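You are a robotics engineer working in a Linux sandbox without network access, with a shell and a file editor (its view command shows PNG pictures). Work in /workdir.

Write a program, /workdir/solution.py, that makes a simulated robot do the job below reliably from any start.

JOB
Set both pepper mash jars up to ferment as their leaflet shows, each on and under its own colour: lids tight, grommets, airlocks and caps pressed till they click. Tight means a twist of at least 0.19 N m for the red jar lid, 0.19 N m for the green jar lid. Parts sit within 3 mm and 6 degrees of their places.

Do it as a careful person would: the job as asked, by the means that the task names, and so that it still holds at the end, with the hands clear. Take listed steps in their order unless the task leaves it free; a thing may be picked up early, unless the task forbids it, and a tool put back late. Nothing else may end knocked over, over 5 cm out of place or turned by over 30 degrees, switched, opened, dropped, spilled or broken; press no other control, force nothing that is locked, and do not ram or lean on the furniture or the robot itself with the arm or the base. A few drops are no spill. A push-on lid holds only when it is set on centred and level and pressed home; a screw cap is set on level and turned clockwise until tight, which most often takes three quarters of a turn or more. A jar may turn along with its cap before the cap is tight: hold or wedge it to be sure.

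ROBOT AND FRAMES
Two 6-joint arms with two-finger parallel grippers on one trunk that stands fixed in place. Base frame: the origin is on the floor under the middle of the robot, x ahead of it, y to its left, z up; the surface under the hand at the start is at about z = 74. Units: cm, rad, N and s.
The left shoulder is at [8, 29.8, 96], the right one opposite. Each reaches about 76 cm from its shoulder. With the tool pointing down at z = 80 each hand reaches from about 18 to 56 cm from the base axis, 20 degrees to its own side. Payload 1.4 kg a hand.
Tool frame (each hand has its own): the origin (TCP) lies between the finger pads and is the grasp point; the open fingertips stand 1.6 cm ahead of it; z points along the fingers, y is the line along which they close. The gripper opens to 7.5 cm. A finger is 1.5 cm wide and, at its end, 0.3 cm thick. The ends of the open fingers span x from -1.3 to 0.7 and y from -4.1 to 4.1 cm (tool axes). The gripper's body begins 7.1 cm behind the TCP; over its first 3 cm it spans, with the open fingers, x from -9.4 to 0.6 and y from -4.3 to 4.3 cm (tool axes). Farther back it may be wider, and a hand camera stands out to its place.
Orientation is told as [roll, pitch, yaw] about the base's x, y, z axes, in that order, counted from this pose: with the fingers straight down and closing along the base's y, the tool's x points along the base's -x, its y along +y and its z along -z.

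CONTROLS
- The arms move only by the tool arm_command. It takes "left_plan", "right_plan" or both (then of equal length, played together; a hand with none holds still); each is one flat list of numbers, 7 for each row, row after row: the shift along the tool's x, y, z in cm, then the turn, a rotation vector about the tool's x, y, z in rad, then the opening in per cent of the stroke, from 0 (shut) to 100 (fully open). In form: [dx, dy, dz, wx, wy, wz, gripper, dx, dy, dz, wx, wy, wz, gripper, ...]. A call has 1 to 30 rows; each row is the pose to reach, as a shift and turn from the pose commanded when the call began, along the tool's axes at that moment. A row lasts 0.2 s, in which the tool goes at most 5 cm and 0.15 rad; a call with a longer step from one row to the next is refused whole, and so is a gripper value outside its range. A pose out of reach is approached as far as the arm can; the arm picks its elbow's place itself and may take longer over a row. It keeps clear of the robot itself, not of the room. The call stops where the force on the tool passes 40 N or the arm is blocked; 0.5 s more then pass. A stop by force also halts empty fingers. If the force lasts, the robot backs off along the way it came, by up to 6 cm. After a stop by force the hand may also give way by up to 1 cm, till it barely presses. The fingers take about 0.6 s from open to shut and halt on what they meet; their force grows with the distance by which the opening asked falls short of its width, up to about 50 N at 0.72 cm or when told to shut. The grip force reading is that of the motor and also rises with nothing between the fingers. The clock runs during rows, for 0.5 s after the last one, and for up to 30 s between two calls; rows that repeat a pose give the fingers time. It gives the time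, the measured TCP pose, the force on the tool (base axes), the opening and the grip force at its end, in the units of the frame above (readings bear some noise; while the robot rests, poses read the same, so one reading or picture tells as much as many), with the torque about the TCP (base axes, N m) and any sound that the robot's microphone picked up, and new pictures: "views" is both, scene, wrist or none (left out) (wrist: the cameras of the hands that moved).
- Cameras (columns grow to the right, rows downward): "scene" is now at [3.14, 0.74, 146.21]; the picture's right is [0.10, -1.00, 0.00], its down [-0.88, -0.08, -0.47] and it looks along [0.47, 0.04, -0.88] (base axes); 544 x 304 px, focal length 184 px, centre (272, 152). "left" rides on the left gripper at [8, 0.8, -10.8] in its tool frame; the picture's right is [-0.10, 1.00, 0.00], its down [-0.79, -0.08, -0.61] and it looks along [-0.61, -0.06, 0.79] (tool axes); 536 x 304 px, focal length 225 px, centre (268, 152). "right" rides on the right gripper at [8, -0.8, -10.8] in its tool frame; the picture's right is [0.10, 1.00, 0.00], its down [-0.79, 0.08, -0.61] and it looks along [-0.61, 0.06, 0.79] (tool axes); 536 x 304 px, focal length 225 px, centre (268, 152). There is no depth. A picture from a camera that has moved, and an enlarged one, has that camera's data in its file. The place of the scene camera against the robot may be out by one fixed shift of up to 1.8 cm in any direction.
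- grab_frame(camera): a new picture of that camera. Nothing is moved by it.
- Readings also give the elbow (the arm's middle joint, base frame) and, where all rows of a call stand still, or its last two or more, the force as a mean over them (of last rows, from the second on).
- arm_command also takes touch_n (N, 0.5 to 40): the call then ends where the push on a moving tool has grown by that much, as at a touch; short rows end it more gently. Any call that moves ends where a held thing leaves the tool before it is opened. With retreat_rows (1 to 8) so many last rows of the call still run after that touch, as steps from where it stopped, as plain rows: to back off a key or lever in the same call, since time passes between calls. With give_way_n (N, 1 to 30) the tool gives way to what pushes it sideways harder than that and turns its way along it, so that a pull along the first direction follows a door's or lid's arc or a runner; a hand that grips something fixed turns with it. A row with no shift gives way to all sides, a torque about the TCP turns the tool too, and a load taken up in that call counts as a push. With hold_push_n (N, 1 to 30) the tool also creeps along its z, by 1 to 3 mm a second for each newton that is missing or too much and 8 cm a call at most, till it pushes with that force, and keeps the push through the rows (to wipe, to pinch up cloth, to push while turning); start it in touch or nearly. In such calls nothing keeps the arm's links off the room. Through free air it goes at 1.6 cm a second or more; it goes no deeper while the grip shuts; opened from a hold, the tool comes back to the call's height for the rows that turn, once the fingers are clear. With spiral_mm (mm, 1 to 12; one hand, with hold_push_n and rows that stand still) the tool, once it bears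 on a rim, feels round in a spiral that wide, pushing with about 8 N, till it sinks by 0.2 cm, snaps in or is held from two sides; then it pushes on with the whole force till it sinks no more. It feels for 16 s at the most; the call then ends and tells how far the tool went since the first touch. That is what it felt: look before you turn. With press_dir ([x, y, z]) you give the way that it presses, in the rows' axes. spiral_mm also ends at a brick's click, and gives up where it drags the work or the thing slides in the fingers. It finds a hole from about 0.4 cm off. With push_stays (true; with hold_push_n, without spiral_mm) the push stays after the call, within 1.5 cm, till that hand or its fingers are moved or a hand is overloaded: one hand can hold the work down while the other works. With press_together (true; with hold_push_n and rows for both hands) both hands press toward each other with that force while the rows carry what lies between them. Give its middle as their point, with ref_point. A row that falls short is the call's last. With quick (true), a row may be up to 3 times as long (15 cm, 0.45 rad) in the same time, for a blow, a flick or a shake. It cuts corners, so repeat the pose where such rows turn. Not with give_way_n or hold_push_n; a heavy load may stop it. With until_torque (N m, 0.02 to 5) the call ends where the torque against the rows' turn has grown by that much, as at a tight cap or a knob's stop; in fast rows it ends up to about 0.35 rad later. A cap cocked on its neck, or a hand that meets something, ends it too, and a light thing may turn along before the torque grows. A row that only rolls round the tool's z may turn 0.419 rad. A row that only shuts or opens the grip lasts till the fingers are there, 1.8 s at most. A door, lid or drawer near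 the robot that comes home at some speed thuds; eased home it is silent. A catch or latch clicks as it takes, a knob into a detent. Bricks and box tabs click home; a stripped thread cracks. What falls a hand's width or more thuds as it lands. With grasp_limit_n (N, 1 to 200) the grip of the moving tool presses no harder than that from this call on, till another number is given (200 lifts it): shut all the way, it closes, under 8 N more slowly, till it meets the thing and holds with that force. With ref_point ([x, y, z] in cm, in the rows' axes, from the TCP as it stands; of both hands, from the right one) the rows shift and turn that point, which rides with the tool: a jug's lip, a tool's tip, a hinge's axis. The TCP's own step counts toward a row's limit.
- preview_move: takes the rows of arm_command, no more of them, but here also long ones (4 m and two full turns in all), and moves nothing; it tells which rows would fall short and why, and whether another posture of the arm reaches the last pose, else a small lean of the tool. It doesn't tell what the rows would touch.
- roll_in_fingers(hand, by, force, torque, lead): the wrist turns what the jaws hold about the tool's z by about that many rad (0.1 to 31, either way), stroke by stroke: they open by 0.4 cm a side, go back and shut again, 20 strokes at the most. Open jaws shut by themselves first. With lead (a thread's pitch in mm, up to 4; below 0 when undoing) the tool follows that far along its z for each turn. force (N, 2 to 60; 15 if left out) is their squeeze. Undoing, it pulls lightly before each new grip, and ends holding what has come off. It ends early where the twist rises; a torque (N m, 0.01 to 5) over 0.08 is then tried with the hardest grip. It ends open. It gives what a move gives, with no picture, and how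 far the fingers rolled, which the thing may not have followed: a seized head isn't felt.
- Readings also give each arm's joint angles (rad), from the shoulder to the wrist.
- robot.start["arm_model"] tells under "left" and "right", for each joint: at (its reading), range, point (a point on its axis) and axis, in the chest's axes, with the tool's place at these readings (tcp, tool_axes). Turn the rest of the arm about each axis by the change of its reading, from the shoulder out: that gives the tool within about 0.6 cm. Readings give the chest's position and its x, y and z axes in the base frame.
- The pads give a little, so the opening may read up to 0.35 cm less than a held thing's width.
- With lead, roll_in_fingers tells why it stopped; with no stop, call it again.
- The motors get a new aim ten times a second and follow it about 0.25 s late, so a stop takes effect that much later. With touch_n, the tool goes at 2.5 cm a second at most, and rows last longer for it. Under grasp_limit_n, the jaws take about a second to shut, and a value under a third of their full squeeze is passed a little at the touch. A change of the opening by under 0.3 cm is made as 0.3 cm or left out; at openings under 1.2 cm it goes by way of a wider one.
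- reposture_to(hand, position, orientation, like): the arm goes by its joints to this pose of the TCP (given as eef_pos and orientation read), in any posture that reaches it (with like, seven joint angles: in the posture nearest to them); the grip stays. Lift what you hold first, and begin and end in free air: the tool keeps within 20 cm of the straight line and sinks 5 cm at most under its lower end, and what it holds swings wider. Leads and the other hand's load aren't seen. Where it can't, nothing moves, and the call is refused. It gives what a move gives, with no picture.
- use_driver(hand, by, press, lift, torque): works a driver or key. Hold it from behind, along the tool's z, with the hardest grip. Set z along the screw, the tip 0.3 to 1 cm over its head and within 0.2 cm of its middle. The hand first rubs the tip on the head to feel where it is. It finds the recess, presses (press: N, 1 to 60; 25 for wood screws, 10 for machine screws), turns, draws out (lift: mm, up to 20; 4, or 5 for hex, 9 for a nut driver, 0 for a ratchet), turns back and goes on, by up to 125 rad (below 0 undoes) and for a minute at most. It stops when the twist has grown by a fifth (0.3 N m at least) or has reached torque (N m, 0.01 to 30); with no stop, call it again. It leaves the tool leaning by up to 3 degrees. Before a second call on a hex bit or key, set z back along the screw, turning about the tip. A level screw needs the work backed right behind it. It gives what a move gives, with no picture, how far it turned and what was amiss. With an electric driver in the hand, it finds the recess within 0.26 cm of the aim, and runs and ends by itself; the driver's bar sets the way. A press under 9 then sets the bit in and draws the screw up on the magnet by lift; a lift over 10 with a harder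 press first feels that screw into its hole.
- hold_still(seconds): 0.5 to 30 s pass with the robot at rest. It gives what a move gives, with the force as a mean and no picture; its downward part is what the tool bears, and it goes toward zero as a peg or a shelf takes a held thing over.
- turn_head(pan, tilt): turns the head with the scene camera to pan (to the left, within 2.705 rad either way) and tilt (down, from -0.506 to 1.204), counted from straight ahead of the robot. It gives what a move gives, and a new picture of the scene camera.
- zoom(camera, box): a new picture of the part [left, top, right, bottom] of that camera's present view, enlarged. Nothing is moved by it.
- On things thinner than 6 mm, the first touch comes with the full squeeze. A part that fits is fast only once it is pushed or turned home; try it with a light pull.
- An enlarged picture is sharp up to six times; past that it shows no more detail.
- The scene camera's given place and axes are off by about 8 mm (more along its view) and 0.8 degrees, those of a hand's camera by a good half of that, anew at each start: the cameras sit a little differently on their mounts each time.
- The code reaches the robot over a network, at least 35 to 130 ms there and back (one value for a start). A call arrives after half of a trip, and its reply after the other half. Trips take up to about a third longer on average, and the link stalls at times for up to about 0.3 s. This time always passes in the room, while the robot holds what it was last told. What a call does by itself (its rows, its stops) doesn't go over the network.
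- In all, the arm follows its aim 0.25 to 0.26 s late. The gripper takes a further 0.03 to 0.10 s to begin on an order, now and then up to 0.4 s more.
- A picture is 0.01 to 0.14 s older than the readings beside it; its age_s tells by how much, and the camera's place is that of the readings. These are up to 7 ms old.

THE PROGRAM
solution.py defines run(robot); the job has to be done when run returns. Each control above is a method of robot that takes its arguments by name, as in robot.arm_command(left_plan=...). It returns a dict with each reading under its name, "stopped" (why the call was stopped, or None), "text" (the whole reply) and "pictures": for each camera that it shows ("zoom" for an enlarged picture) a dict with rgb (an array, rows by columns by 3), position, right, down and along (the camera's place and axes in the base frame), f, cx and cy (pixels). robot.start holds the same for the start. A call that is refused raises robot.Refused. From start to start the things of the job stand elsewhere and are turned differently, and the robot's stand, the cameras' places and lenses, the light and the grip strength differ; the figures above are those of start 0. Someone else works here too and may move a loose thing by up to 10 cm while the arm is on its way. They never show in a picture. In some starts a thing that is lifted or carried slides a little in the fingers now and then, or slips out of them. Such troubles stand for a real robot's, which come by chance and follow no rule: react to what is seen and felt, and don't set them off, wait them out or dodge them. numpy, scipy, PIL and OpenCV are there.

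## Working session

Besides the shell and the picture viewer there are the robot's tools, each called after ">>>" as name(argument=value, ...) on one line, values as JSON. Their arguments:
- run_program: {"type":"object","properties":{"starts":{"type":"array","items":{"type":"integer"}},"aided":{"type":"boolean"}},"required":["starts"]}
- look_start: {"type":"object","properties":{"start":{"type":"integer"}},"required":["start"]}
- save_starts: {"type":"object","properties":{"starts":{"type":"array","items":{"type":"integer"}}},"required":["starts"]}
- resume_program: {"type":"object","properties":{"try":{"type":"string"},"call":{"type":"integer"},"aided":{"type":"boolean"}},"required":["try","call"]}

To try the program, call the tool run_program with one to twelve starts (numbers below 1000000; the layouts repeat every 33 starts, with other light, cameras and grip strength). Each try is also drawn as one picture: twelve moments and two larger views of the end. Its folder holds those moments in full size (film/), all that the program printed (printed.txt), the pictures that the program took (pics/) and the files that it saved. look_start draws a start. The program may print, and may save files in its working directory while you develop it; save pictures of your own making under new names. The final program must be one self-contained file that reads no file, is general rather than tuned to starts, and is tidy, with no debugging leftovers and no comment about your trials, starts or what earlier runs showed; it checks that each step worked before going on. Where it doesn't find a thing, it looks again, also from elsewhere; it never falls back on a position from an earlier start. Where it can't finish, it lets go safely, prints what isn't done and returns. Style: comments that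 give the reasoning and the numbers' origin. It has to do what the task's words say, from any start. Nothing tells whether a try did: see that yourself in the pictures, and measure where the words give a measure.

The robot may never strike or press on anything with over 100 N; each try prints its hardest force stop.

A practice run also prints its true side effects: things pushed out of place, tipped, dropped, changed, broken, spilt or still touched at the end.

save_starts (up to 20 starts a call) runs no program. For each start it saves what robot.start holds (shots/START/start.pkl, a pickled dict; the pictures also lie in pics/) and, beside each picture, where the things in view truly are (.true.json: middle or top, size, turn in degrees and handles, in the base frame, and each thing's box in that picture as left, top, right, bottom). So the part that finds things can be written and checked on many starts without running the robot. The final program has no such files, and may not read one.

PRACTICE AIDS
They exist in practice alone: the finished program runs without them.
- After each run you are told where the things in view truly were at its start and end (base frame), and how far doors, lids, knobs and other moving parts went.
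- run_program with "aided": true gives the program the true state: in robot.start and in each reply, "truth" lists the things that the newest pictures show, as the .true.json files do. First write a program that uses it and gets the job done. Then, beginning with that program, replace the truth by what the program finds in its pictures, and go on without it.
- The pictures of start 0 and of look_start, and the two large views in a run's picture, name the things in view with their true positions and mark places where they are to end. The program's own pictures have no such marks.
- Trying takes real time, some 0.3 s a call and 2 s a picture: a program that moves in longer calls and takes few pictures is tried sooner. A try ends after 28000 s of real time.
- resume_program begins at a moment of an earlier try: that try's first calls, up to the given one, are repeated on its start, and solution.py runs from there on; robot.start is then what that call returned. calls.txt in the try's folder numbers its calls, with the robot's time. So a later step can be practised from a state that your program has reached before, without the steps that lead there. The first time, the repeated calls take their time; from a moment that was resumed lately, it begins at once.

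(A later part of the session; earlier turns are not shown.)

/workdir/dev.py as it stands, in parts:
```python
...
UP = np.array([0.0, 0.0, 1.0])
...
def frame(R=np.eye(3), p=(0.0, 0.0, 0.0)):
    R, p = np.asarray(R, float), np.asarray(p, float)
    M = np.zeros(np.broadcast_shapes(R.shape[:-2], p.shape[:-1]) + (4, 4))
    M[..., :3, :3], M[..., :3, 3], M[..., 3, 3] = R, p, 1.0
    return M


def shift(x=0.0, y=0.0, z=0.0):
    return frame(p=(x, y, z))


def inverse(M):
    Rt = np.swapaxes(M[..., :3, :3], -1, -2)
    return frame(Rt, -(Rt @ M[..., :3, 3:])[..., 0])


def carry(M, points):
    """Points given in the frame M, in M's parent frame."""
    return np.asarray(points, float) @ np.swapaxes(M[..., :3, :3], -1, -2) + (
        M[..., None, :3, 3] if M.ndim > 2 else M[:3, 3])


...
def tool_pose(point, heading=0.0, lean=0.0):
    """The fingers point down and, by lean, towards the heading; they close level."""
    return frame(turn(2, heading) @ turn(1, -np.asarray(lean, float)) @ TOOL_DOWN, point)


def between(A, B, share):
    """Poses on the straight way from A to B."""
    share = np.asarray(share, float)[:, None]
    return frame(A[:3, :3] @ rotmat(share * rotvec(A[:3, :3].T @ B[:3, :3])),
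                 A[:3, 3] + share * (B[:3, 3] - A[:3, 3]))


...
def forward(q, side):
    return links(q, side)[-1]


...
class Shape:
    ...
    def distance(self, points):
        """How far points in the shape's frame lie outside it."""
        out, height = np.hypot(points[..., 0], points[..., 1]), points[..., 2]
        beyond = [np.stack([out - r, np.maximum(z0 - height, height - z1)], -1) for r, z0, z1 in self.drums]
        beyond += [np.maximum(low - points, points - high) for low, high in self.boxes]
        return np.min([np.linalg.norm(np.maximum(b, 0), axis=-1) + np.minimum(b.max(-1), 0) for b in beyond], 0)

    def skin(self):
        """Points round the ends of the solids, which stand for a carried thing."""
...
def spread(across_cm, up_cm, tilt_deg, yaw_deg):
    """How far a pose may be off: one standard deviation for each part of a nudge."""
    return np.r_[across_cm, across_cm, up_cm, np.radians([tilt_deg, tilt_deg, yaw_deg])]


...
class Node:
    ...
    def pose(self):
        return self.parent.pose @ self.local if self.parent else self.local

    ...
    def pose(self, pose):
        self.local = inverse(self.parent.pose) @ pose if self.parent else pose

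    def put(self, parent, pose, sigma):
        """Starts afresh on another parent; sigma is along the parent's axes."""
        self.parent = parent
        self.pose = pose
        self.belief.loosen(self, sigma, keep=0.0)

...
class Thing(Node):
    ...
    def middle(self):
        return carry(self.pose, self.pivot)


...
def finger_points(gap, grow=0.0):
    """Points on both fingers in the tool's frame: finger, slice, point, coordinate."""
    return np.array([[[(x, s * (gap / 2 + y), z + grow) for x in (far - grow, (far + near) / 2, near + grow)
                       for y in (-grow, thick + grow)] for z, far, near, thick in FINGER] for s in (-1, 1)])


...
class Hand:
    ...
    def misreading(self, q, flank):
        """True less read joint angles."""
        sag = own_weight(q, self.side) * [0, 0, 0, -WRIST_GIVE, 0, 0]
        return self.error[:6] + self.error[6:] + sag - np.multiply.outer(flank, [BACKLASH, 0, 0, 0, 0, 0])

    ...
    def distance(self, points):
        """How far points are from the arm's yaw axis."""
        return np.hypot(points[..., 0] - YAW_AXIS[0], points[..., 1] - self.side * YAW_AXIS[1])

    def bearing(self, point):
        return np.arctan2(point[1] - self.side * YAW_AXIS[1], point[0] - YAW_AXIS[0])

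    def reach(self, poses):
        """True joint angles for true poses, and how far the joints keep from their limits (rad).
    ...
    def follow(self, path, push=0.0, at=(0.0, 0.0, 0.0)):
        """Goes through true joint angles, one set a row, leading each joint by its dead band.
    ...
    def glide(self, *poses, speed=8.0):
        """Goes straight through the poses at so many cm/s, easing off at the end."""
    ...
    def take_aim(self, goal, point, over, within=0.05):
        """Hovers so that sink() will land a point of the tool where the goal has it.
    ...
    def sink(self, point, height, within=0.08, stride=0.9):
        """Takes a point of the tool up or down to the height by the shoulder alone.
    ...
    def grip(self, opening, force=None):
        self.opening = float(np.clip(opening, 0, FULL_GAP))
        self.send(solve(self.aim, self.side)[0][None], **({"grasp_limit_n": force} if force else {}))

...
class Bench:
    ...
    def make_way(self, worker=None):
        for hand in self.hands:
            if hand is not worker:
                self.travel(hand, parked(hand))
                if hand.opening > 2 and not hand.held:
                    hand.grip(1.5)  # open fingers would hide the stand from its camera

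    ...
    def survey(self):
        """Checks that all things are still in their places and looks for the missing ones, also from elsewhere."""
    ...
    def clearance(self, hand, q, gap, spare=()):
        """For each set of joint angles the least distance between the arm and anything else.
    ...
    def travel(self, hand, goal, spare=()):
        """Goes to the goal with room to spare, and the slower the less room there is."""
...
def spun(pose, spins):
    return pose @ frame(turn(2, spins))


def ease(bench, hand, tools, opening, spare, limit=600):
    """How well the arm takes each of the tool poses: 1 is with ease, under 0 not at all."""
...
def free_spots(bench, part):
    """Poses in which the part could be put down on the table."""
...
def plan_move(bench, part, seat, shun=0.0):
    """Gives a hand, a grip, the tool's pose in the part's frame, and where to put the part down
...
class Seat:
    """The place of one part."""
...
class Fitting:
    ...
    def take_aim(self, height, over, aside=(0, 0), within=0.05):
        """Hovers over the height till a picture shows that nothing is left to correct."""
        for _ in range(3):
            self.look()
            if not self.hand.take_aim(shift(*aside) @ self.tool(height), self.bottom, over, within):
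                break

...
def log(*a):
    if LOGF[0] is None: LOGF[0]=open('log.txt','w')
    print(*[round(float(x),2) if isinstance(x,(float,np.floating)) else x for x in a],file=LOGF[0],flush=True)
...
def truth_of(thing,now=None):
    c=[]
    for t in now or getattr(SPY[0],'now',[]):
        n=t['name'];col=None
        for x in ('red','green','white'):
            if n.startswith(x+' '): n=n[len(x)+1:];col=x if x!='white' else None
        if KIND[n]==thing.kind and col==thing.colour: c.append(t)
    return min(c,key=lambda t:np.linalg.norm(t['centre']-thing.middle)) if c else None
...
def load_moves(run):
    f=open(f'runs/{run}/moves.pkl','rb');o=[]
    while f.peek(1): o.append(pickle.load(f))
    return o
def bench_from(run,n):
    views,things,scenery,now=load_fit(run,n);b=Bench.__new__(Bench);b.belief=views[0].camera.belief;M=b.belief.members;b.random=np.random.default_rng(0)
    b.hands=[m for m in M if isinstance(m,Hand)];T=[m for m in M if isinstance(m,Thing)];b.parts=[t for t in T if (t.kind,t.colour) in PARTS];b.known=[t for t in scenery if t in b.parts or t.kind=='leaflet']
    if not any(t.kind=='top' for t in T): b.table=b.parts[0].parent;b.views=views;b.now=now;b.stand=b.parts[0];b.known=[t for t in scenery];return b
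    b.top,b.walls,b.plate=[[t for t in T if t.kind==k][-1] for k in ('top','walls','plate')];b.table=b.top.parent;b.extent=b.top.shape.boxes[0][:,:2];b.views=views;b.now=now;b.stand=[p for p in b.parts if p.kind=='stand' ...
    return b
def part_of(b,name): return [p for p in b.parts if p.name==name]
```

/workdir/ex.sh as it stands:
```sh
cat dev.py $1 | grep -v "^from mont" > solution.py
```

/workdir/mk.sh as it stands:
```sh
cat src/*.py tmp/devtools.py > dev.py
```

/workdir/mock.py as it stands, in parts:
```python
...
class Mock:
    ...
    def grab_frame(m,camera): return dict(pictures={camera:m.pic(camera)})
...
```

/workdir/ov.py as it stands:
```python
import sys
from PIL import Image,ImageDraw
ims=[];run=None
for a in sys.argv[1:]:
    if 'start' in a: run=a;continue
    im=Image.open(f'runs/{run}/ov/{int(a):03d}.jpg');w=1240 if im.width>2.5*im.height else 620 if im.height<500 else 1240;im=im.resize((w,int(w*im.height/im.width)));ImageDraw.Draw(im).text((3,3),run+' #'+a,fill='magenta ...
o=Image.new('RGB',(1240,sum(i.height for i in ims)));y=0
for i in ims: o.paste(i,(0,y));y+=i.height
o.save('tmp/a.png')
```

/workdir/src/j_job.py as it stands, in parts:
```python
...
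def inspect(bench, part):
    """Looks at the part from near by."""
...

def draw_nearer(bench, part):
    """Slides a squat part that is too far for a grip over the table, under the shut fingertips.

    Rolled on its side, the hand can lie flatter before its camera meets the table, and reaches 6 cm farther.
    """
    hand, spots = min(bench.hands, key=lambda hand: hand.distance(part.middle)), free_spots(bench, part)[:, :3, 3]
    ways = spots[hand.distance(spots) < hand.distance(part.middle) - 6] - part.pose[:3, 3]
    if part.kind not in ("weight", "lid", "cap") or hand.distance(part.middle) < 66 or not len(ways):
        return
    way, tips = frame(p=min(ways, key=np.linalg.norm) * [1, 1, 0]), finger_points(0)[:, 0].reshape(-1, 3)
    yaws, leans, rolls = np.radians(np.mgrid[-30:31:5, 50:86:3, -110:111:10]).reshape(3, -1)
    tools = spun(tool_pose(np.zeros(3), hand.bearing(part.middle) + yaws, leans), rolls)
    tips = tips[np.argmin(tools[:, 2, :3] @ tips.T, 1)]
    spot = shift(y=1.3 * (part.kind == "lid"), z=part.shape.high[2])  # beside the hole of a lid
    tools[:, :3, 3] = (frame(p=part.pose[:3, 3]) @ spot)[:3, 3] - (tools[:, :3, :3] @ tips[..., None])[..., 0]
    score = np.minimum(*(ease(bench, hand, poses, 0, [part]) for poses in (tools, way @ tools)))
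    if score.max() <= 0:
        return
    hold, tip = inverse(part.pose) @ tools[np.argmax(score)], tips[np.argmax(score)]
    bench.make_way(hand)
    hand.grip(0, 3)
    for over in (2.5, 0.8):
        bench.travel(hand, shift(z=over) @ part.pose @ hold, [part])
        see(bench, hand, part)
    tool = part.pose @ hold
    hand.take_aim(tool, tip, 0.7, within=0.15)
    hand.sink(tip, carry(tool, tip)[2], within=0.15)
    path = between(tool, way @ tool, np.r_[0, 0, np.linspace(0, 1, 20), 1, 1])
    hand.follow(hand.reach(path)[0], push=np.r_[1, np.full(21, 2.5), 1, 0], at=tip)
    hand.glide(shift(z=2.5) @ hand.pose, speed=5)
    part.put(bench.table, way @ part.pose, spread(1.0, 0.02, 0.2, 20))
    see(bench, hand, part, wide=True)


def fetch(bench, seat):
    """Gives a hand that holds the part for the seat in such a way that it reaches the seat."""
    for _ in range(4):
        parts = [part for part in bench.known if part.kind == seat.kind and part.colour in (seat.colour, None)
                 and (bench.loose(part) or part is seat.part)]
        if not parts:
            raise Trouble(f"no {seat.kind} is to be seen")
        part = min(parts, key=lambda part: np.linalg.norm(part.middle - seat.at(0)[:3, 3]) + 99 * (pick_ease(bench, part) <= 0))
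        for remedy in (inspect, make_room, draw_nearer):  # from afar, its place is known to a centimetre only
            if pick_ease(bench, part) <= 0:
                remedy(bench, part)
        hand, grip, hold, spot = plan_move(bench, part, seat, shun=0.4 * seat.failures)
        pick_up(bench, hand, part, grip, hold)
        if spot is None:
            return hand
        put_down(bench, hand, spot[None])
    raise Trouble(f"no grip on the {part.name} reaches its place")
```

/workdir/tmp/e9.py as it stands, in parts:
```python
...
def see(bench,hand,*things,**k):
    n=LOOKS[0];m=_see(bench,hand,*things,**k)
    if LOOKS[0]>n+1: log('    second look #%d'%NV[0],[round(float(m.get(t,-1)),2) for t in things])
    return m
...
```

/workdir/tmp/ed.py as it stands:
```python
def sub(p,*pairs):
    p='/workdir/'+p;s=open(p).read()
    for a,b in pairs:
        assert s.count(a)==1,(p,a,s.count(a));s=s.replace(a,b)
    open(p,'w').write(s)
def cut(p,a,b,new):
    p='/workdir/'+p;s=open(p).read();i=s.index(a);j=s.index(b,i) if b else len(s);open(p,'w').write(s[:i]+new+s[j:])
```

```bash
cd /workdir; tail -25 runs/038_start20/log.txt | cut -c1-250; echo; grep -n -B12 -A3 "TROUBLE" runs/038_start24/log.txt | cut -c1-230 | head -120
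```

```text
    fit_part(bench, seat)
    ~~~~~~~~^^^^^^^^^^^^^
  File "solution.py", line 2451, in fit_part
    try: _fp(b,seat)
         ~~~^^^^^^^^
  File "solution.py", line 2189, in fit_part
    work.bring()
    ~~~~~~~~~~^^
  File "solution.py", line 2009, in bring
    hand = self.hand = fetch(bench, seat)
                       ~~~~~^^^^^^^^^^^^^
  File "solution.py", line 1863, in fetch
    put_down(bench, hand, spot[None])
    ~~~~~~~~^^^^^^^^^^^^^^^^^^^^^^^^^
  File "solution.py", line 1771, in put_down
    let_go(hand, bench.table, np.zeros(6))
    ~~~~~~^^^^^^^^^^^^^^^^^^^^^^^^^^^^^^^^
  File "solution.py", line 2483, in let_go
    if w and hand.held and hand.held.kind=='lid' and not w.seat.fast: hand.robot.grab_frame(camera=hand.name);rep('lid held',w,{})
                                                                                                              ~~~^^^^^^^^^^^^^^^^^
  File "solution.py", line 2399, in rep
    d=(inverse(seat.at(0))@part.pose);e=part.middle-seat.at(0)[:3,3];tp,th=truth_of(part),truth_of(seat.host);s=''
                           ^^^^^^^^^
AttributeError: 'NoneType' object has no attribute 'pose'


29-  look t144 est [-0.15  0.07] z 10.82 tilt 0.4 | true [-0.2  0. ] z 10.70 tilt 0/0 #38 met 0.78 0.66
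30-  look t147 est [-0.17  0.14] z 9.34 tilt 0.4 | true [-0.2  0.1] z 9.20 tilt 0/0 #39 met 0.75 0.68
31-  look t149 est [0.06 0.07] z 9.38 tilt 0.1 | true [0.1 0. ] z 9.30 tilt 0/0 #40 met 0.79 0.68
32-  sunk(aim 0, 2) True t152 est [-0.16  0.14] z 8.34 tilt 1.2  
33-  look t155 est [-0.13  0.1 ] z 5.98 tilt 0.6 | true [-0.1  0. ] z 5.90 tilt 1/0 #41 met 0.71 0.69
34-  look t157 est [0.   0.06] z 5.99 tilt 0.3 | true [0. 0.] z 5.90 tilt 0/0 #42 met 0.74 0.68
35-  before release t157 est [0.   0.06] z 5.99 tilt 0.3 | true [0. 0.] z 5.90 tilt 0/0 #42 met -1.00 -1.00
36-  look t163 est [-0.01  0.08] z 5.87 tilt 0.0 | true [0. 0.] z 5.80 tilt 0/0 #43 met 0.73 0.64
37-== green weight t163 call 146
38-== draw weight [79.94 42.6  75.07] {'name': 'glass weight', 'centre': [79.5, 42.8, 75.1], 'size': [3.8, 3.8, 2.3], 'yaw': 25.0, 'tilt': 0, 'foot_top_z': [74.0, 76.3]} call 150 #44
39-    second look #48 [0.81]
40-   drawn [77.16 42.68 75.08] {'name': 'glass weight', 'centre': [76.9, 42.7, 75.1], 'size': [3.8, 3.8, 2.3], 'yaw': 25.0, 'tilt': 0, 'foot_top_z': [74.0, 76.3]} call 172 #48 [array([-0.19,  1.09,  1.5 , -0.61,  1.39, -1.12]), a
41:TROUBLE the weight is out of reach #48 call 172 ['bring', 'fetch', 'plan_move']
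42-survey #52 t204 missing []
43-== green weight t204 call 177
44-== draw weight [77.29 42.69 75.06] {'name': 'glass weight', 'centre': [76.9, 42.7, 75.1], 'size': [3.8, 3.8, 2.3], 'yaw': 25.0, 'tilt': 0, 'foot_top_z': [74.0, 76.3]} call 181 #53
45-   drawn [71.73 38.35 75.07] {'name': 'glass weight', 'centre': [75.6, 42.1, 75.1], 'size': [3.8, 3.8, 2.3], 'yaw': 25.0, 'tilt': 0, 'foot_top_z': [74.0, 76.3]} call 196 #56 [array([-0.12,  1.05,  1.46, -0.4 ,  1.94,  1.25]), a
46-  pick weight [71.73 38.35 75.07] left [ 0.7  45.    0.    0.91] #56
47-    second look #58 [0.7]
48:TROUBLE no room for the left hand #58 call 203 ['bring', 'fetch', 'pick_up', 'pick_up', 'travel']
49-survey #62 t246 missing []
50-== green weight t246 call 209
51-== draw weight [75.9  42.06 75.07] {'name': 'glass weight', 'centre': [75.6, 42.1, 75.1], 'size': [3.8, 3.8, 2.3], 'yaw': 25.0, 'tilt': 0, 'foot_top_z': [74.0, 76.3]} call 213 #63
52-    second look #67 [0.29]
53-   drawn [72.06 41.06 75.08] {'name': 'glass weight', 'centre': [75.5, 42.1, 75.1], 'size': [3.8, 3.8, 2.3], 'yaw': 25.0, 'tilt': 0, 'foot_top_z': [74.0, 76.3]} call 231 #67 [array([-0.26,  0.95,  1.56, -0.38,  1.57,  0.69]), a
54-  pick weight [72.06 41.06 75.08] left [ 0.75 50.    0.    0.91] #67
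55-    second look #69 [0.76]
56:TROUBLE no room for the left hand #69 call 238 ['bring', 'fetch', 'pick_up', 'pick_up', 'travel']
57-survey #73 t286 missing []
58-== green weight t286 call 244
59-== draw weight [75.83 42.03 75.07] {'name': 'glass weight', 'centre': [75.5, 42.1, 75.1], 'size': [3.8, 3.8, 2.3], 'yaw': 25.0, 'tilt': 0, 'foot_top_z': [74.0, 76.3]} call 248 #74
60:TROUBLE the weight is not where it should be #78 call 265 ['bring', 'fetch', 'draw_nearer', 'draw_nearer', 'see', 'see']
61-survey #82 t319 missing []
62-== green weight t319 call 270
63-== draw weight [75.69 42.1  75.07] {'name': 'glass weight', 'centre': [75.4, 42.1, 75.1], 'size': [3.8, 3.8, 2.3], 'yaw': 25.0, 'tilt': 0, 'foot_top_z': [74.0, 76.3]} call 274 #83
64:TROUBLE the weight is not where it should be #87 call 296 ['bring', 'fetch', 'draw_nearer', 'draw_nearer', 'see', 'see']
65-survey #91 t357 missing []
66-== green weight t357 call 301
67-  pick weight [73.94 42.11 75.07] left [ 0.7  50.    0.    0.91] #91
```

```bash
cd /workdir && sed -i "s/if w and hand.held and hand.held.kind=='lid' and not w.seat.fast/if w and hand.held is w.seat.part and hand.held.kind=='lid' and not w.seat.fast/" tmp/e9.py && cat > tmp/z4.py <<'EOF'
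from dev import *
for run,ns in (('037_start24',(19,)),('038_start24',(46,55,65,76,85))):
  M=load_moves(run)
  for n in ns:
    b=bench_from(run,n+1);h=b.hands[0];w=max([p for p in b.parts if p.kind=='weight'],key=lambda p:p.middle[0]);print(run,n)
    b0=bench_from(run,n);w0=max([p for p in b0.parts if p.kind=='weight'],key=lambda p:p.middle[0]);print('  est',w0.middle,'true',truth_of(w0,b0.now)['centre'],'after',truth_of(w,b.now) and truth_of(w,b.now)['centre'])
    for m in M:
        if m['n']==n and m['side']==1:
            def tip(q):
                P=forward(q+h.misreading(q,0),1);t=carry(P,finger_points(0)[:,0].reshape(-1,3));return t[np.argmin(t[:,2])],P
            t,P=tip(m['read']);print('    ',m['who'][0],len(m['aims']),'tip',t,'aim',tip(m['aims'][-1])[0],'F',np.array(m['F']),'lean %.0f clos %.2f'%(np.degrees(np.arccos(-P[2,2])),P[2,1]))
EOF
./py tmp/z4.py; ./py ov.py 038_start24 46 48 55 56
```

```text
037_start24 19
  est [79.98 42.52 75.08] true [79.5, 42.8, 75.1] after [71.0, 43.3, 75.1]
     take_aim 2 tip [79.97 42.42 76.58] aim [80.16 42.51 76.96] F [-2.3  1.   1.1] lean 68 clos 0.80
     sink 2 tip [79.88 42.48 76.41] aim [79.88 42.41 76.25] F [ 2.4 -0.5  1.1] lean 68 clos 0.80
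     sink 2 tip [79.89 42.53 76.36] aim [79.84 42.47 76.24] F [-5.4 -0.2  2.5] lean 68 clos 0.80
     draw_nearer 24 tip [71.41 43.38 76.4 ] aim [71.53 43.73 77.33] F [ 5.2  0.8 -3.8] lean 69 clos 0.81
     glide 4 tip [71.27 43.31 78.68] aim [71.28 43.35 79.37] F [ 7.   1.2 -3.7] lean 69 clos 0.81
038_start24 46
  est [79.9  42.61 75.07] true [79.5, 42.8, 75.1] after [76.9, 42.7, 75.1]
     take_aim 2 tip [79.8  42.87 76.31] aim [79.95 42.92 76.74] F [ 4.2  0.4 -1.1] lean 68 clos 0.80
     sink 2 tip [79.77 42.85 76.23] aim [79.73 42.86 76.05] F [11.8  1.4 -3.4] lean 68 clos 0.80
     sink 2 tip [79.78 42.87 76.23] aim [79.72 42.84 76.06] F [-0.9 -0.4 -0.3] lean 68 clos 0.80
     sink 2 tip [79.79 42.87 76.24] aim [79.73 42.86 76.06] F [ 4.4 -0.1 -1.4] lean 68 clos 0.80
     sink 2 tip [79.8  42.84 76.24] aim [79.74 42.86 76.07] F [ 4.3 -0.2 -1.5] lean 69 clos 0.81
     sink 2 tip [79.8  42.85 76.24] aim [79.76 42.84 76.07] F [-1.3 -0.7 -0.1] lean 69 clos 0.81
     sink 2 tip [79.8  42.91 76.22] aim [79.76 42.84 76.08] F [ 3.6 -0.3 -0.5] lean 69 clos 0.81
     draw_nearer 24 tip [71.09 43.57 75.7 ] aim [71.55 43.9  77.19] F [ 1.4 -1.4 -0.2] lean 67 clos 0.80
     glide 4 tip [70.95 43.49 78.07] aim [70.97 43.55 78.68] F [ 5.3  0.7 -3.4] lean 67 clos 0.80
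038_start24 55
  est [77.24 42.7  75.07] true [76.9, 42.7, 75.1] after [75.6, 42.1, 75.1]
     take_aim 2 tip [77.49 42.78 77.24] aim [77.45 42.73 77.12] F [ 5.9  1.5 -1.4] lean 63 clos -0.77
     sink 2 tip [77.21 42.78 76.36] aim [77.25 42.74 76.34] F [ 4.2  0.6 -0.4] lean 62 clos -0.77
     sink 2 tip [77.18 42.83 76.22] aim [77.15 42.77 76.11] F [-1.5 -0.1  1.1] lean 62 clos -0.77
     draw_nearer 24 tip [71.23 39.49 76.03] aim [71.67 39.32 77.17] F [ 5.6  1.  -2.3] lean 62 clos -0.76
     glide 4 tip [71.02 39.5  78.13] aim [71.06 39.47 79.02] F [ 0.6  1.4 -0.9] lean 62 clos -0.76
038_start24 65
  est [75.88 42.06 75.07] true [75.6, 42.1, 75.1] after [75.5, 42.1, 75.1]
     take_aim 2 tip [76.06 42.19 77.08] aim [76.1  42.12 77.07] F [-0.4  0.2 -0.4] lean 60 clos -0.56
     sink 2 tip [75.83 42.16 76.33] aim [75.82 42.14 76.18] F [ 0.6  1.  -1.1] lean 59 clos -0.55
     sink 2 tip [75.82 42.07 76.26] aim [75.78 42.14 76.15] F [-1.4  0.8 -1.3] lean 59 clos -0.55
     draw_nearer 24 tip [67.11 43.62 75.9 ] aim [67.58 43.9  77.09] F [ 5.7  2.1 -2.8] lean 58 clos -0.54
     glide 4 tip [66.93 43.55 78.17] aim [66.9  43.56 78.84] F [ 4.4  1.3 -2.8] lean 58 clos -0.54
038_start24 76
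  est [75.8  42.01 75.08] true [75.5, 42.1, 75.1] after [75.4, 42.1, 75.1]
     take_aim 2 tip [75.92 42.16 76.93] aim [75.99 42.21 77.05] F [-2.2 -0.8 -0.3] lean 60 clos 0.56
     sink 2 tip [75.71 42.14 76.25] aim [75.68 42.12 76.1 ] F [-3.5 -0.8 -0.1] lean 59 clos 0.55
     draw_nearer 24 tip [67.18 43.57 75.89] aim [67.59 43.82 77.06] F [ 4.   0.  -2.9] lean 59 clos 0.55
     glide 4 tip [67.02 43.49 78.12] aim [66.97 43.52 78.83] F [ 5.5  1.  -2.3] lean 58 clos 0.54
038_start24 85
  est [75.66 42.06 75.07] true [75.4, 42.1, 75.1] after [73.7, 42.3, 75.1]
     take_aim 2 tip [75.91 41.85 77.14] aim [75.95 41.87 77.16] F [ 4.1  0.8 -0.7] lean 60 clos 0.55
     sink 2 tip [75.7  41.85 76.49] aim [75.66 41.8  76.24] F [-3.1  0.   0.6] lean 59 clos 0.55
     sink 2 tip [75.65 41.82 76.32] aim [75.6  41.83 76.13] F [-6.6 -0.8 -0.3] lean 59 clos 0.55
     sink 2 tip [75.69 41.82 76.36] aim [75.6  41.81 76.13] F [-0.2  0.5 -0.9] lean 59 clos 0.55
     sink 2 tip [75.67 42.02 76.35] aim [75.62 41.81 76.13] F [ 2.8  0.  -0.5] lean 59 clos 0.55
     sink 2 tip [75.67 42.02 76.34] aim [75.6  42.01 76.13] F [-2.4 -1.   1.7] lean 59 clos 0.55
     sink 2 tip [75.63 42.09 76.3 ] aim [75.62 42.01 76.14] F [-1.4  0.1  1.1] lean 59 clos 0.55
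     draw_nearer 24 tip [67.17 43.5  75.84] aim [67.61 43.77 77.1 ] F [ 2.9  0.4 -2.9] lean 59 clos 0.55
     glide 4 tip [66.9  43.41 77.89] aim [66.95 43.45 78.78] F [ 5.2  0.5 -4.5] lean 58 clos 0.54
```

View /workdir/tmp/a.png

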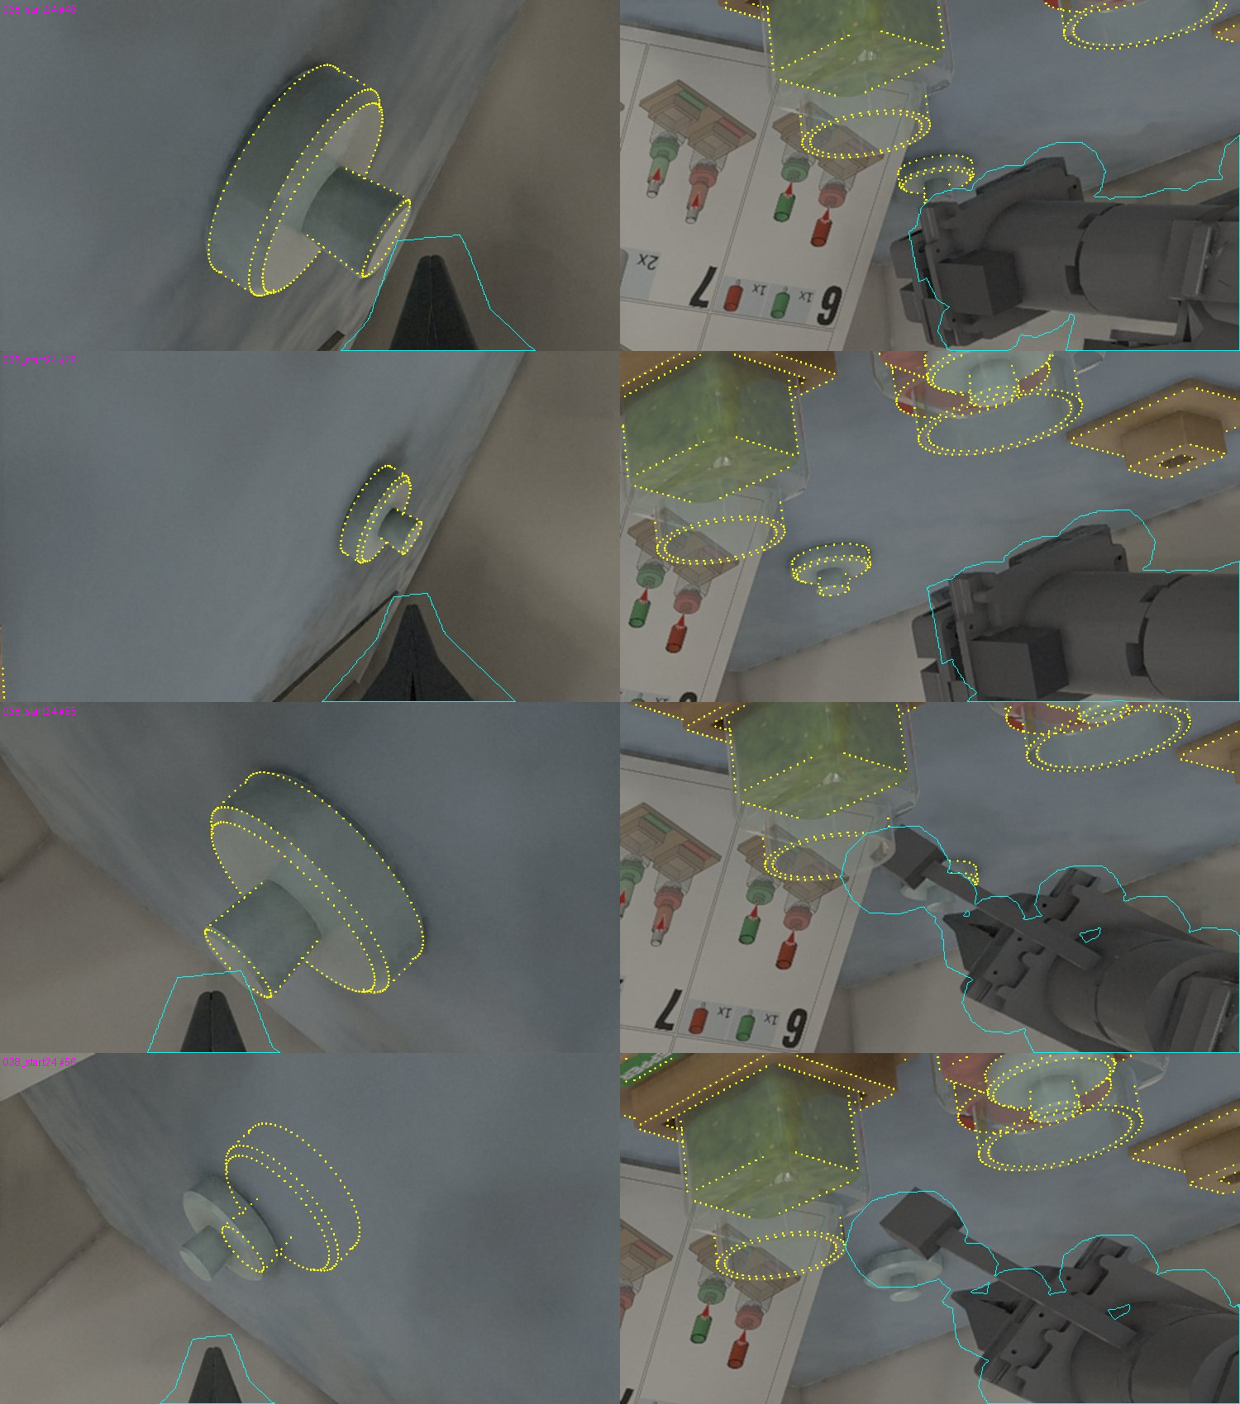

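```bash
cd /workdir && cat > tmp/e13.py <<'EOF'
def drag(bench,part,roll,beyond,push,length,rows=20):
    hand=bench.hands[0];a=hand.bearing(part.middle);out=np.r_[np.cos(a),np.sin(a),0];way=frame(p=-length*out)
    yaws,leans,rolls=np.radians(np.mgrid[-30:31:5,40:86:2,roll:roll+1]).reshape(3,-1)
    tools=spun(tool_pose(np.zeros(3),a+yaws,leans),rolls)
    F=finger_points(0)
    if beyond is None: tips=F[:,0].reshape(-1,3);spot=0
    else: tips=(F[:,0]+(F[:,1]-F[:,0])*beyond/.75).reshape(-1,3);spot=0.72
    tips=tips[np.argmin(tools[:,2,:3]@tips.T,1)]
    if abs(roll)==90: tips[:,0]=0.1
    tools[:,:3,3]=part.pose[:3,3]+2.25*UP+spot*out-(tools[:,:3,:3]@tips[...,None])[...,0]
    score=np.minimum(*(ease(bench,hand,p,0,[part]) for p in (tools,way@tools)));k=np.argmax(score)
    if score.max()<=0: return log('no reach',roll,beyond)
    hold,tip=inverse(frame(p=part.pose[:3,3]))@tools[k],tips[k]
    bench.make_way(hand);hand.grip(0,3)
    for over in (2.5,0.8):
        bench.travel(hand,shift(z=over)@frame(p=part.pose[:3,3])@hold,[part]);see(bench,hand,part)
    t0=np.array(truth_of(part)['centre']);tool=frame(p=part.pose[:3,3])@hold
    hand.take_aim(tool,tip,0.7,within=0.15);hand.sink(tip,carry(tool,tip)[2],within=0.15)
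    n=int(abs(length));tr=[]
    for s in np.array_split(np.r_[0,0,np.linspace(0,1,rows)],1 if rows>12 else 4):
        hand.follow(hand.reach(between(tool,way@tool,s))[0],push=push,at=tip)
        r=bench.robot.grab_frame(camera='left');t=truth_of(part)
        tr.append('tip %s w %s tilt %d F%s'%(carry(hand.pose,tip)-carry(tool,tip),np.array(t['centre'])-t0,t['tilt'],hand.force))
    hand.follow(np.tile(hand.angles,(2,1)),push=np.array([1,0]),at=tip)
    hand.glide(shift(z=2.5)@hand.pose,speed=5);bench.robot.grab_frame(camera='left');t=truth_of(part);d=np.array(t['centre'])-t0
    log('roll',roll,'beyond',beyond,'push',push,'len',length,'lean %.0f yaw %.0f ease %.2f'%(np.degrees(leans[k]),np.degrees(yaws[k]),score[k]),'from',t0,'MOVED',d,t['tilt'])
    for x in tr: log('      ',x)
    part.put(bench.table,frame(p=d*[1,1,0])@part.pose,spread(0.3,0.02,0.2,20));see(bench,hand,part,wide=True)
def work_through(bench,seats):
    part=max([p for p in bench.known if p.kind=='weight'],key=lambda p:p.middle[0]);inspect(bench,part)
    for a in [(70,None,5,3,10),(90,0.4,3,3,10),(40,None,5,3,10),(40,None,5,-4,10),(70,None,5,-3,10),(90,None,5,3,10),(90,None,5,-3,10),(-90,0.5,3,3,20),(70,None,2.5,-3,10),(60,0.5,3,3,20),(0,None,3,3,10),(0,None,3,-3,10)]:
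        try: drag(bench,part,*a)
        except Trouble as e: log('TROUBLE',e)
EOF
cat tmp/e9.py tmp/e13.py > tmp/e_.py; sh ex.sh tmp/e_.py
```

```text
(no output)
```

>>> run_program(starts=[24], aided=true)

```text
start 24: the program ran to its end; ended at 161 s after 186 calls; force stops 0; side effects: none; picture: runs/039_start24/film.png
truly, at the start (base frame, cm): jar stand middle [55.5, 17.6, 75.6], turned -5.0 degrees; red mash jar middle [37.6, 14.0, 78.6], turned -27.0 degrees; glass weight middle [79.5, 42.8, 75.1], turned 25.0 degrees; white airlock bell middle [35.0, 24.9, 75.5], turned 154.0 degrees; green mash jar middle [41.5, -7.3, 78.6], turned -180.0 degrees; glass weight middle [54.2, 4.7, 75.1], turned -17.0 degrees; white airlock bell middle [42.9, 5.2, 75.5], turned 86.0 degrees; red jar lid middle [58.3, 29.8, 74.9], turned 90.0 degrees; red grommet middle [39.6, 27.0, 74.8], turned -42.0 degrees; red airlock middle [49.1, 42.1, 75.7], turned 165.0 degrees; red airlock cap middle [39.8, 47.3, 74.8], turned -39.0 degrees; green jar lid middle [57.0, -3.8, 74.9], turned 75.0 degrees; green grommet middle [38.2, 4.9, 74.8], turned -70.0 degrees; green airlock middle [67.6, -5.8, 75.7], turned 91.0 degrees; green airlock cap middle [40.9, -15.2, 74.8], turned -123.0 degrees; airlock rack middle [59.0, 43.5, 75.2], turned -90.0 degrees
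truly, at the end (base frame, cm): jar stand middle [55.5, 17.6, 75.6], turned -5.0 degrees; red mash jar middle [37.6, 14.0, 78.6], turned -27.0 degrees; glass weight middle [80.6, 43.3, 75.1], turned 26.0 degrees; white airlock bell middle [35.0, 24.9, 75.5], turned 154.0 degrees; green mash jar middle [41.5, -7.3, 78.6], turned -180.0 degrees; glass weight middle [54.2, 4.7, 75.1], turned -17.0 degrees; white airlock bell middle [42.9, 5.2, 75.5], turned 86.0 degrees; red jar lid middle [58.3, 29.8, 74.9], turned 90.0 degrees; red grommet middle [39.6, 27.0, 74.8], turned -42.0 degrees; red airlock middle [49.1, 42.1, 75.7], turned 165.0 degrees; green jar lid middle [57.0, -3.8, 74.9], turned 75.0 degrees; green grommet middle [38.2, 4.9, 74.8], turned -70.0 degrees; green airlock middle [67.6, -5.8, 75.7], turned 91.0 degrees; green airlock cap middle [40.9, -15.2, 74.8], turned -123.0 degrees; airlock rack middle [59.0, 43.5, 75.2], turned -90.0 degrees; airlock leaflet middle [81.3, 12.1, 87.3], turned -88.0 degrees
Not done: the jar of the red jar
Not done: the jar of the green jar
Not done: the weight of the red jar
Not done: the weight of the green jar
Not done: the lid of the red jar
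Not done: the lid of the green jar
Not done: the grommet of the red jar
Not done: the grommet of the green jar
Not done: the airlock of the red jar
Not done: the airlock of the green jar
Not done: the bell of the red jar
Not done: the bell of the green jar
Not done: the cap of the red jar
Not done: the cap of the green jar
```

```bash
cd /workdir && cut -c1-200 runs/039_start24/log.txt; grep -B3 -A12 -m1 "no free way" runs/038_start25/log.txt | cut -c1-200; grep "TROUBLE" runs/038_start2[025]/log.txt | cut -c1-200
```

```text
bearings #16 table [ 0.6  -0.74] stand err [array([ 0.37, -0.47])] [array([ 0. ,  0.4, -0.9,  0.1, -0.3, -0. ]), array([-0.7,  0.4, -0.7,  1.2,  1.1,  0.6])]
roll 70 beyond None push 5 len 3 lean 74 yaw -10 ease 0.10 from [79.5 42.8 75.1] MOVED [-2.9 -0.5  0. ] 0
       tip [-0.17 -0.02 -0.39] w [0. 0. 0.] tilt 0 F[-7.3 -0.8  8.3]
       tip [-1.03 -0.17 -0.23] w [-0.9 -0.2  0. ] tilt 0 F[8.7 1.6 1.7]
       tip [-2.06 -0.27 -0.25] w [-1.9 -0.3  0. ] tilt 0 F[7.  1.6 1.4]
       tip [-2.98 -0.46 -0.27] w [-2.9 -0.5  0. ] tilt 0 F[6.4 1.4 0.6]
roll 90 beyond 0.4 push 3 len 3 lean 62 yaw -5 ease 0.25 from [76.6 42.3 75.1] MOVED [-3.1 -0.3  0. ] 0
       tip [-0.07 -0.06 -0.17] w [0. 0. 0.] tilt 0 F[1.  0.2 3.5]
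       tip [-1.03 -0.13 -0.11] w [-1.  -0.1  0. ] tilt 0 F[ 7.6  0.8 -0.6]
       tip [-1.99 -0.27 -0.08] w [-2.  -0.2  0. ] tilt 0 F[10.3  1.9 -1.6]
       tip [-3.04 -0.42 -0.09] w [-3.1 -0.3  0. ] tilt 0 F[ 9.5  1.1 -1.6]
roll 40 beyond None push 5 len 3 lean 52 yaw -15 ease 0.56 from [73.5 42.  75.1] MOVED [0. 0. 0.] 0
       tip [-0.17  0.04 -0.21] w [0. 0. 0.] tilt 0 F[-5.7 -0.2  6. ]
       tip [-1.16 -0.15 -0.36] w [0. 0. 0.] tilt 0 F[6.  1.5 3.1]
       tip [-3.23 -0.58 -2.26] w [0. 0. 0.] tilt 0 F[10.9  2.3 -1. ]
       tip [-4.17 -0.8  -2.27] w [0. 0. 0.] tilt 0 F[10.9  1.2 -1. ]
roll 40 beyond None push 5 len -4 lean 62 yaw -15 ease 0.14 from [73.5 42.  75.1] MOVED [4.1 0.7 0. ] 0
       tip [-0.24  0.09 -0.3 ] w [0. 0. 0.] tilt 0 F[-3.3  0.7  6.6]
       tip [ 0.99  0.23 -0.35] w [1.3 0.2 0. ] tilt 0 F[-8.1 -1.9  8.3]
       tip [ 2.36  0.48 -0.35] w [2.7 0.4 0. ] tilt 0 F[-12.2  -2.5   8.7]
       tip [ 3.62  0.72 -0.31] w [4.  0.7 0. ] tilt 0 F[-9.6 -2.3  7.6]
roll 70 beyond None push 5 len -3 lean 76 yaw -10 ease 0.04 from [77.6 42.7 75.1] MOVED [2.9 0.5 0. ] 0
       tip [-0.17  0.06 -0.44] w [0. 0. 0.] tilt 0 F[-7.6 -1.9  8.3]
       tip [ 0.72  0.15 -0.44] w [0.8 0.1 0. ] tilt 0 F[-8.5 -0.8  9. ]
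       tip [ 1.72  0.38 -0.46] w [1.9 0.3 0. ] tilt 0 F[-9.1 -1.   7.8]
       tip [ 2.69  0.5  -0.41] w [2.9 0.5 0. ] tilt 0 F[-8.6 -1.8  8.9]
roll 90 beyond None push 5 len 3 lean 68 yaw -5 ease 0.00 from [80.5 43.2 75.1] MOVED [-2.9 -0.4  0. ] 0
       tip [-0.16 -0.09 -0.38] w [0.1 0.  0. ] tilt 0 F[-6.8 -1.8  8.4]
       tip [-1.08 -0.14 -0.25] w [-0.9 -0.1  0. ] tilt 0 F[5.7 0.2 2.6]
       tip [-2.03 -0.25 -0.25] w [-1.8 -0.2  0. ] tilt 0 F[10.   1.9  0.8]
       tip [-3.06 -0.42 -0.3 ] w [-2.9 -0.4  0. ] tilt 0 F[7.5 1.7 1.5]
roll 90 beyond None push 5 len -3 lean 70 yaw -5 ease 0.00 from [77.6 42.8 75.1] MOVED [3.  0.5 0. ] 0
       tip [-0.15 -0.06 -0.45] w [0.1 0.  0. ] tilt 0 F[-3.7 -0.6  7.8]
       tip [ 0.74  0.09 -0.46] w [0.9 0.1 0. ] tilt 0 F[-8.2 -2.1  8.3]
       tip [ 1.72  0.26 -0.47] w [2.  0.3 0. ] tilt 0 F[-12.1  -2.4   9.2]
       tip [ 2.71  0.39 -0.43] w [3.  0.5 0. ] tilt 0 F[-8.9 -1.8  8.4]
no reach -90 0.5
no reach 70 None
no reach 60 0.5
no reach 0 None
no reach 0 None
END t160
  look t822 est [0.06 0.04] z -0.20 tilt 0.3 | true [0. 0.] z -0.10 tilt 0/0 #134 met 0.83 0.88
== green airlock t822 call 744
  pick green airlock [64.81 20.97 75.67] left [  0.4 -65.    0.    1. ] #134
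TROUBLE no free way for the left hand #135 call 748 ['bring', 'fetch', 'pick_up', 'pick_up', 'travel']
survey #139 t844 missing []
== green airlock t844 call 754
  pick green airlock [64.78 20.98 75.67] left [  0.42 -65.     0.     1.  ] #139
TROUBLE no free way for the left hand #140 call 758 ['bring', 'fetch', 'pick_up', 'pick_up', 'travel']
survey #144 t865 missing []
== green airlock t865 call 764
  pick green airlock [64.77 20.99 75.67] left [  0.54 -65.     0.     1.  ] #144
TROUBLE no free way for the left hand #145 call 768 ['bring', 'fetch', 'pick_up', 'pick_up', 'travel']
survey #149 t887 missing []
== green airlock t887 call 774
  pick green airlock [64.76 20.99 75.67] left [  0.53 -65.     0.     1.  ] #149
TROUBLE no free way for the left hand #150 call 778 ['bring', 'fetch', 'pick_up', 'pick_up', 'travel']
runs/038_start20/log.txt:TROUBLE the green jar doesn't go in #62 call 267 ['lower']
runs/038_start25/log.txt:TROUBLE the red jar has slid in the fingers #25 call 66 ['lower', 'take_aim', 'look', 'see', 'see']
runs/038_start25/log.txt:TROUBLE no free way for the left hand #135 call 748 ['bring', 'fetch', 'pick_up', 'pick_up', 'travel']
runs/038_start25/log.txt:TROUBLE no free way for the left hand #140 call 758 ['bring', 'fetch', 'pick_up', 'pick_up', 'travel']
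runs/038_start25/log.txt:TROUBLE no free way for the left hand #145 call 768 ['bring', 'fetch', 'pick_up', 'pick_up', 'travel']
runs/038_start25/log.txt:TROUBLE no free way for the left hand #150 call 778 ['bring', 'fetch', 'pick_up', 'pick_up', 'travel']
runs/038_start25/log.txt:TROUBLE no free way for the left hand #155 call 788 ['bring', 'fetch', 'pick_up', 'pick_up', 'travel']
runs/038_start25/log.txt:TROUBLE no free way for the left hand #160 call 798 ['bring', 'fetch', 'pick_up', 'pick_up', 'travel']
```

```bash
cd /workdir && cat > tmp/x.py <<'EOF'
from ed import *
cut('src/j_job.py','def draw_nearer(','def fetch(','''def draw_nearer(bench, part):
    """Slides a squat part that is too far for a grip over the table, under the shut fingertips.

    Rolled on its side, the hand can lie flatter before its camera meets the table, and reaches
    6 cm farther. The fingers hold best if they slant down past the far rim of a knob.
    """
    hand, spots = min(bench.hands, key=lambda hand: hand.distance(part.middle)), free_spots(bench, part)[:, :3, 3]
    ways = spots[hand.distance(spots) < hand.distance(part.middle) - 6] - part.pose[:3, 3]
    if part.kind not in ("weight", "lid", "cap") or hand.distance(part.middle) < 66 or not len(ways):
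        return
    way, bearing = frame(p=min(ways, key=np.linalg.norm) * [1, 1, 0]), hand.bearing(part.middle)
    yaws, leans, rolls = np.radians(np.meshgrid(range(-30, 31, 5), range(50, 86, 2), [-90, -80, -70, 70, 80, 90])).reshape(3, -1)
    tools, corners = spun(tool_pose(np.zeros(3), bearing + yaws, leans), rolls), finger_points(0)[:, 0].reshape(-1, 3)
    tips = corners[np.argmin(tools[:, 2, :3] @ corners.T, 1)]
    for past in (1.1, 0.7, 0.35, 0.0):
        spot = part.pose[:3, 3] + (past * np.cos(bearing), past * np.sin(bearing), part.shape.high[2])
        tools[:, :3, 3] = spot - (tools[:, :3, :3] @ tips[..., None])[..., 0]
        score = np.minimum(*(ease(bench, hand, poses, 0, [part]) for poses in (tools, way @ tools)))
        if score.max() > 0.04:
            break
    if score.max() <= 0:
        return
    hold, tip = frame(p=-part.middle) @ tools[np.argmax(score)], tips[np.argmax(score)]
    bench.make_way(hand)
    hand.grip(0, 3)
    for over in (2.5, 0.8):
        bench.travel(hand, frame(p=part.middle + over * UP) @ hold, [part])
        see(bench, hand, part)
    tool = frame(p=part.middle) @ hold
    hand.take_aim(tool, tip, 0.7, within=0.15)
    hand.sink(tip, carry(tool, tip)[2], within=0.2)
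    path = between(tool, way @ tool, np.r_[0, 0, np.linspace(0, 1, 24), 1, 1])
    hand.follow(hand.reach(path)[0], push=np.r_[2.5, np.full(25, 5.0), 2.5, 0], at=tip)
    hand.glide(shift(z=2.5) @ hand.pose, speed=5)
    bench.known.remove(part)  # it may have stayed behind
    bench.survey()


''')
EOF
PYTHONPATH=tmp python3 tmp/x.py && sh mk.sh && cat > tmp/z5.py <<'EOF'
from dev import *
import dev
b=bench_from('038_start25',136);h=b.hands[0];p=part_of(b,'green airlock')[0];print(p.pose)
b=bench_from('038_start25',135);h=b.hands[0];p=part_of(b,'green airlock')[0]
seat=Seat('green',part_of(b,'green grommet')[0],'airlock',1.5,.9,-.2,-.15)
hand,grip,hold,spot=plan_move(b,p,seat);print(plan_move.last,hand.name,spot)
tool=p.pose@hold;spare=[b.top,p]
print('start',h.pose,h.reach(h.pose),b.clearance(h,h.angles[None],grip.opening,spare))
tips=carry(tool,finger_points(grip.opening))[...,2].min();over=carry(p.pose,p.shape.skin())[:,2].max()+.7-tips;print(over,tool)
for o in (0,.7,1.5,over,5,7,10,14,18,22):
    q,m=h.reach(shift(z=o)@tool);print(o,q,m,b.clearance(h,q[None],grip.opening,spare))
for t in b.known: print(t.name,t.middle)
EOF
./py tmp/z5.py; ./py ov.py 038_start25 135
```

```text
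[[ 0.   -0.37 -0.93 67.91]
 [-0.   -0.93  0.37 19.73]
 [-1.    0.   -0.   75.67]
 [ 0.    0.    0.    1.  ]]
(np.float64(0.4029776387173848), np.float64(-65.0), 0, np.float64(0.9997892008724771)) left [[-0.   -0.5  -0.87 40.15]
 [ 0.   -0.87  0.5   7.83]
 [-1.    0.    0.   75.69]
 [ 0.    0.    0.    1.  ]]
start [[-0.83  0.37  0.41 57.23]
 [ 0.33  0.93 -0.16 23.95]
 [-0.44  0.   -0.9  95.4 ]
 [ 0.    0.    0.    1.  ]] (array([ 0.1 ,  0.77,  0.89,  1.05,  1.45, -0.25]), array(0.3)) [3.02]
3.640759445420528 [[-0.84  0.37  0.39 63.32]
 [ 0.33  0.93 -0.16 21.56]
 [-0.42  0.   -0.91 76.1 ]
 [ 0.    0.    0.    1.  ]]
0 [ 0.13  1.25  0.73  0.73  1.47 -0.22] 0.1737201114473308 [0.76]
0.7 [ 0.13  1.24  0.72  0.75  1.47 -0.22] 0.16731309262768224 [0.76]
1.5 [ 0.13  1.24  0.71  0.77  1.47 -0.22] 0.1586709653864843 [0.84]
3.640759445420528 [ 0.13  1.22  0.66  0.84  1.47 -0.22] 0.12867313180795564 [1.08]
5 [ 0.13  1.21  0.62  0.88  1.47 -0.22] 0.10449028288951673 [1.61]
7 [ 0.13  1.21  0.53  0.97  1.47 -0.22] 0.061778406208892 [1.85]
10 [ 0.13  1.3   0.24  1.17  1.47 -0.22] -0.2124411390596857 [2.01]
14 [ 0.13  1.23  0.24  1.25  1.47 -0.22] -0.30717407863889373 [2.69]
18 [ 0.13  1.16  0.24  1.32  1.47 -0.22] -0.42592887089748427 [3.46]
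22 [ 0.13  1.09  0.24  1.38  1.47 -0.22] -0.5687055158354573 [4.]
leaflet [79.51 15.81 87.05]
stand [53.47 13.83 75.58]
rack [ 59.02 -13.82  75.17]
rack [59.31 43.53 75.15]
red lid [54.31 19.61 83.88]
green lid [53.73  7.99 83.87]
red cap [64.27 34.71 74.74]
green cap [40.53 -9.34 74.75]
red jar [54.32 19.61 79.79]
green jar [53.73  8.   79.79]
red grommet [54.31 19.6  85.03]
green grommet [53.74  7.98 85.04]
red airlock [54.32 19.61 87.48]
green airlock [64.81 20.97 75.67]
weight [54.67 19.87 82.23]
weight [53.65  8.04 82.17]
bell [40.62 -0.75 75.48]
bell [43.82 22.45 75.49]
```

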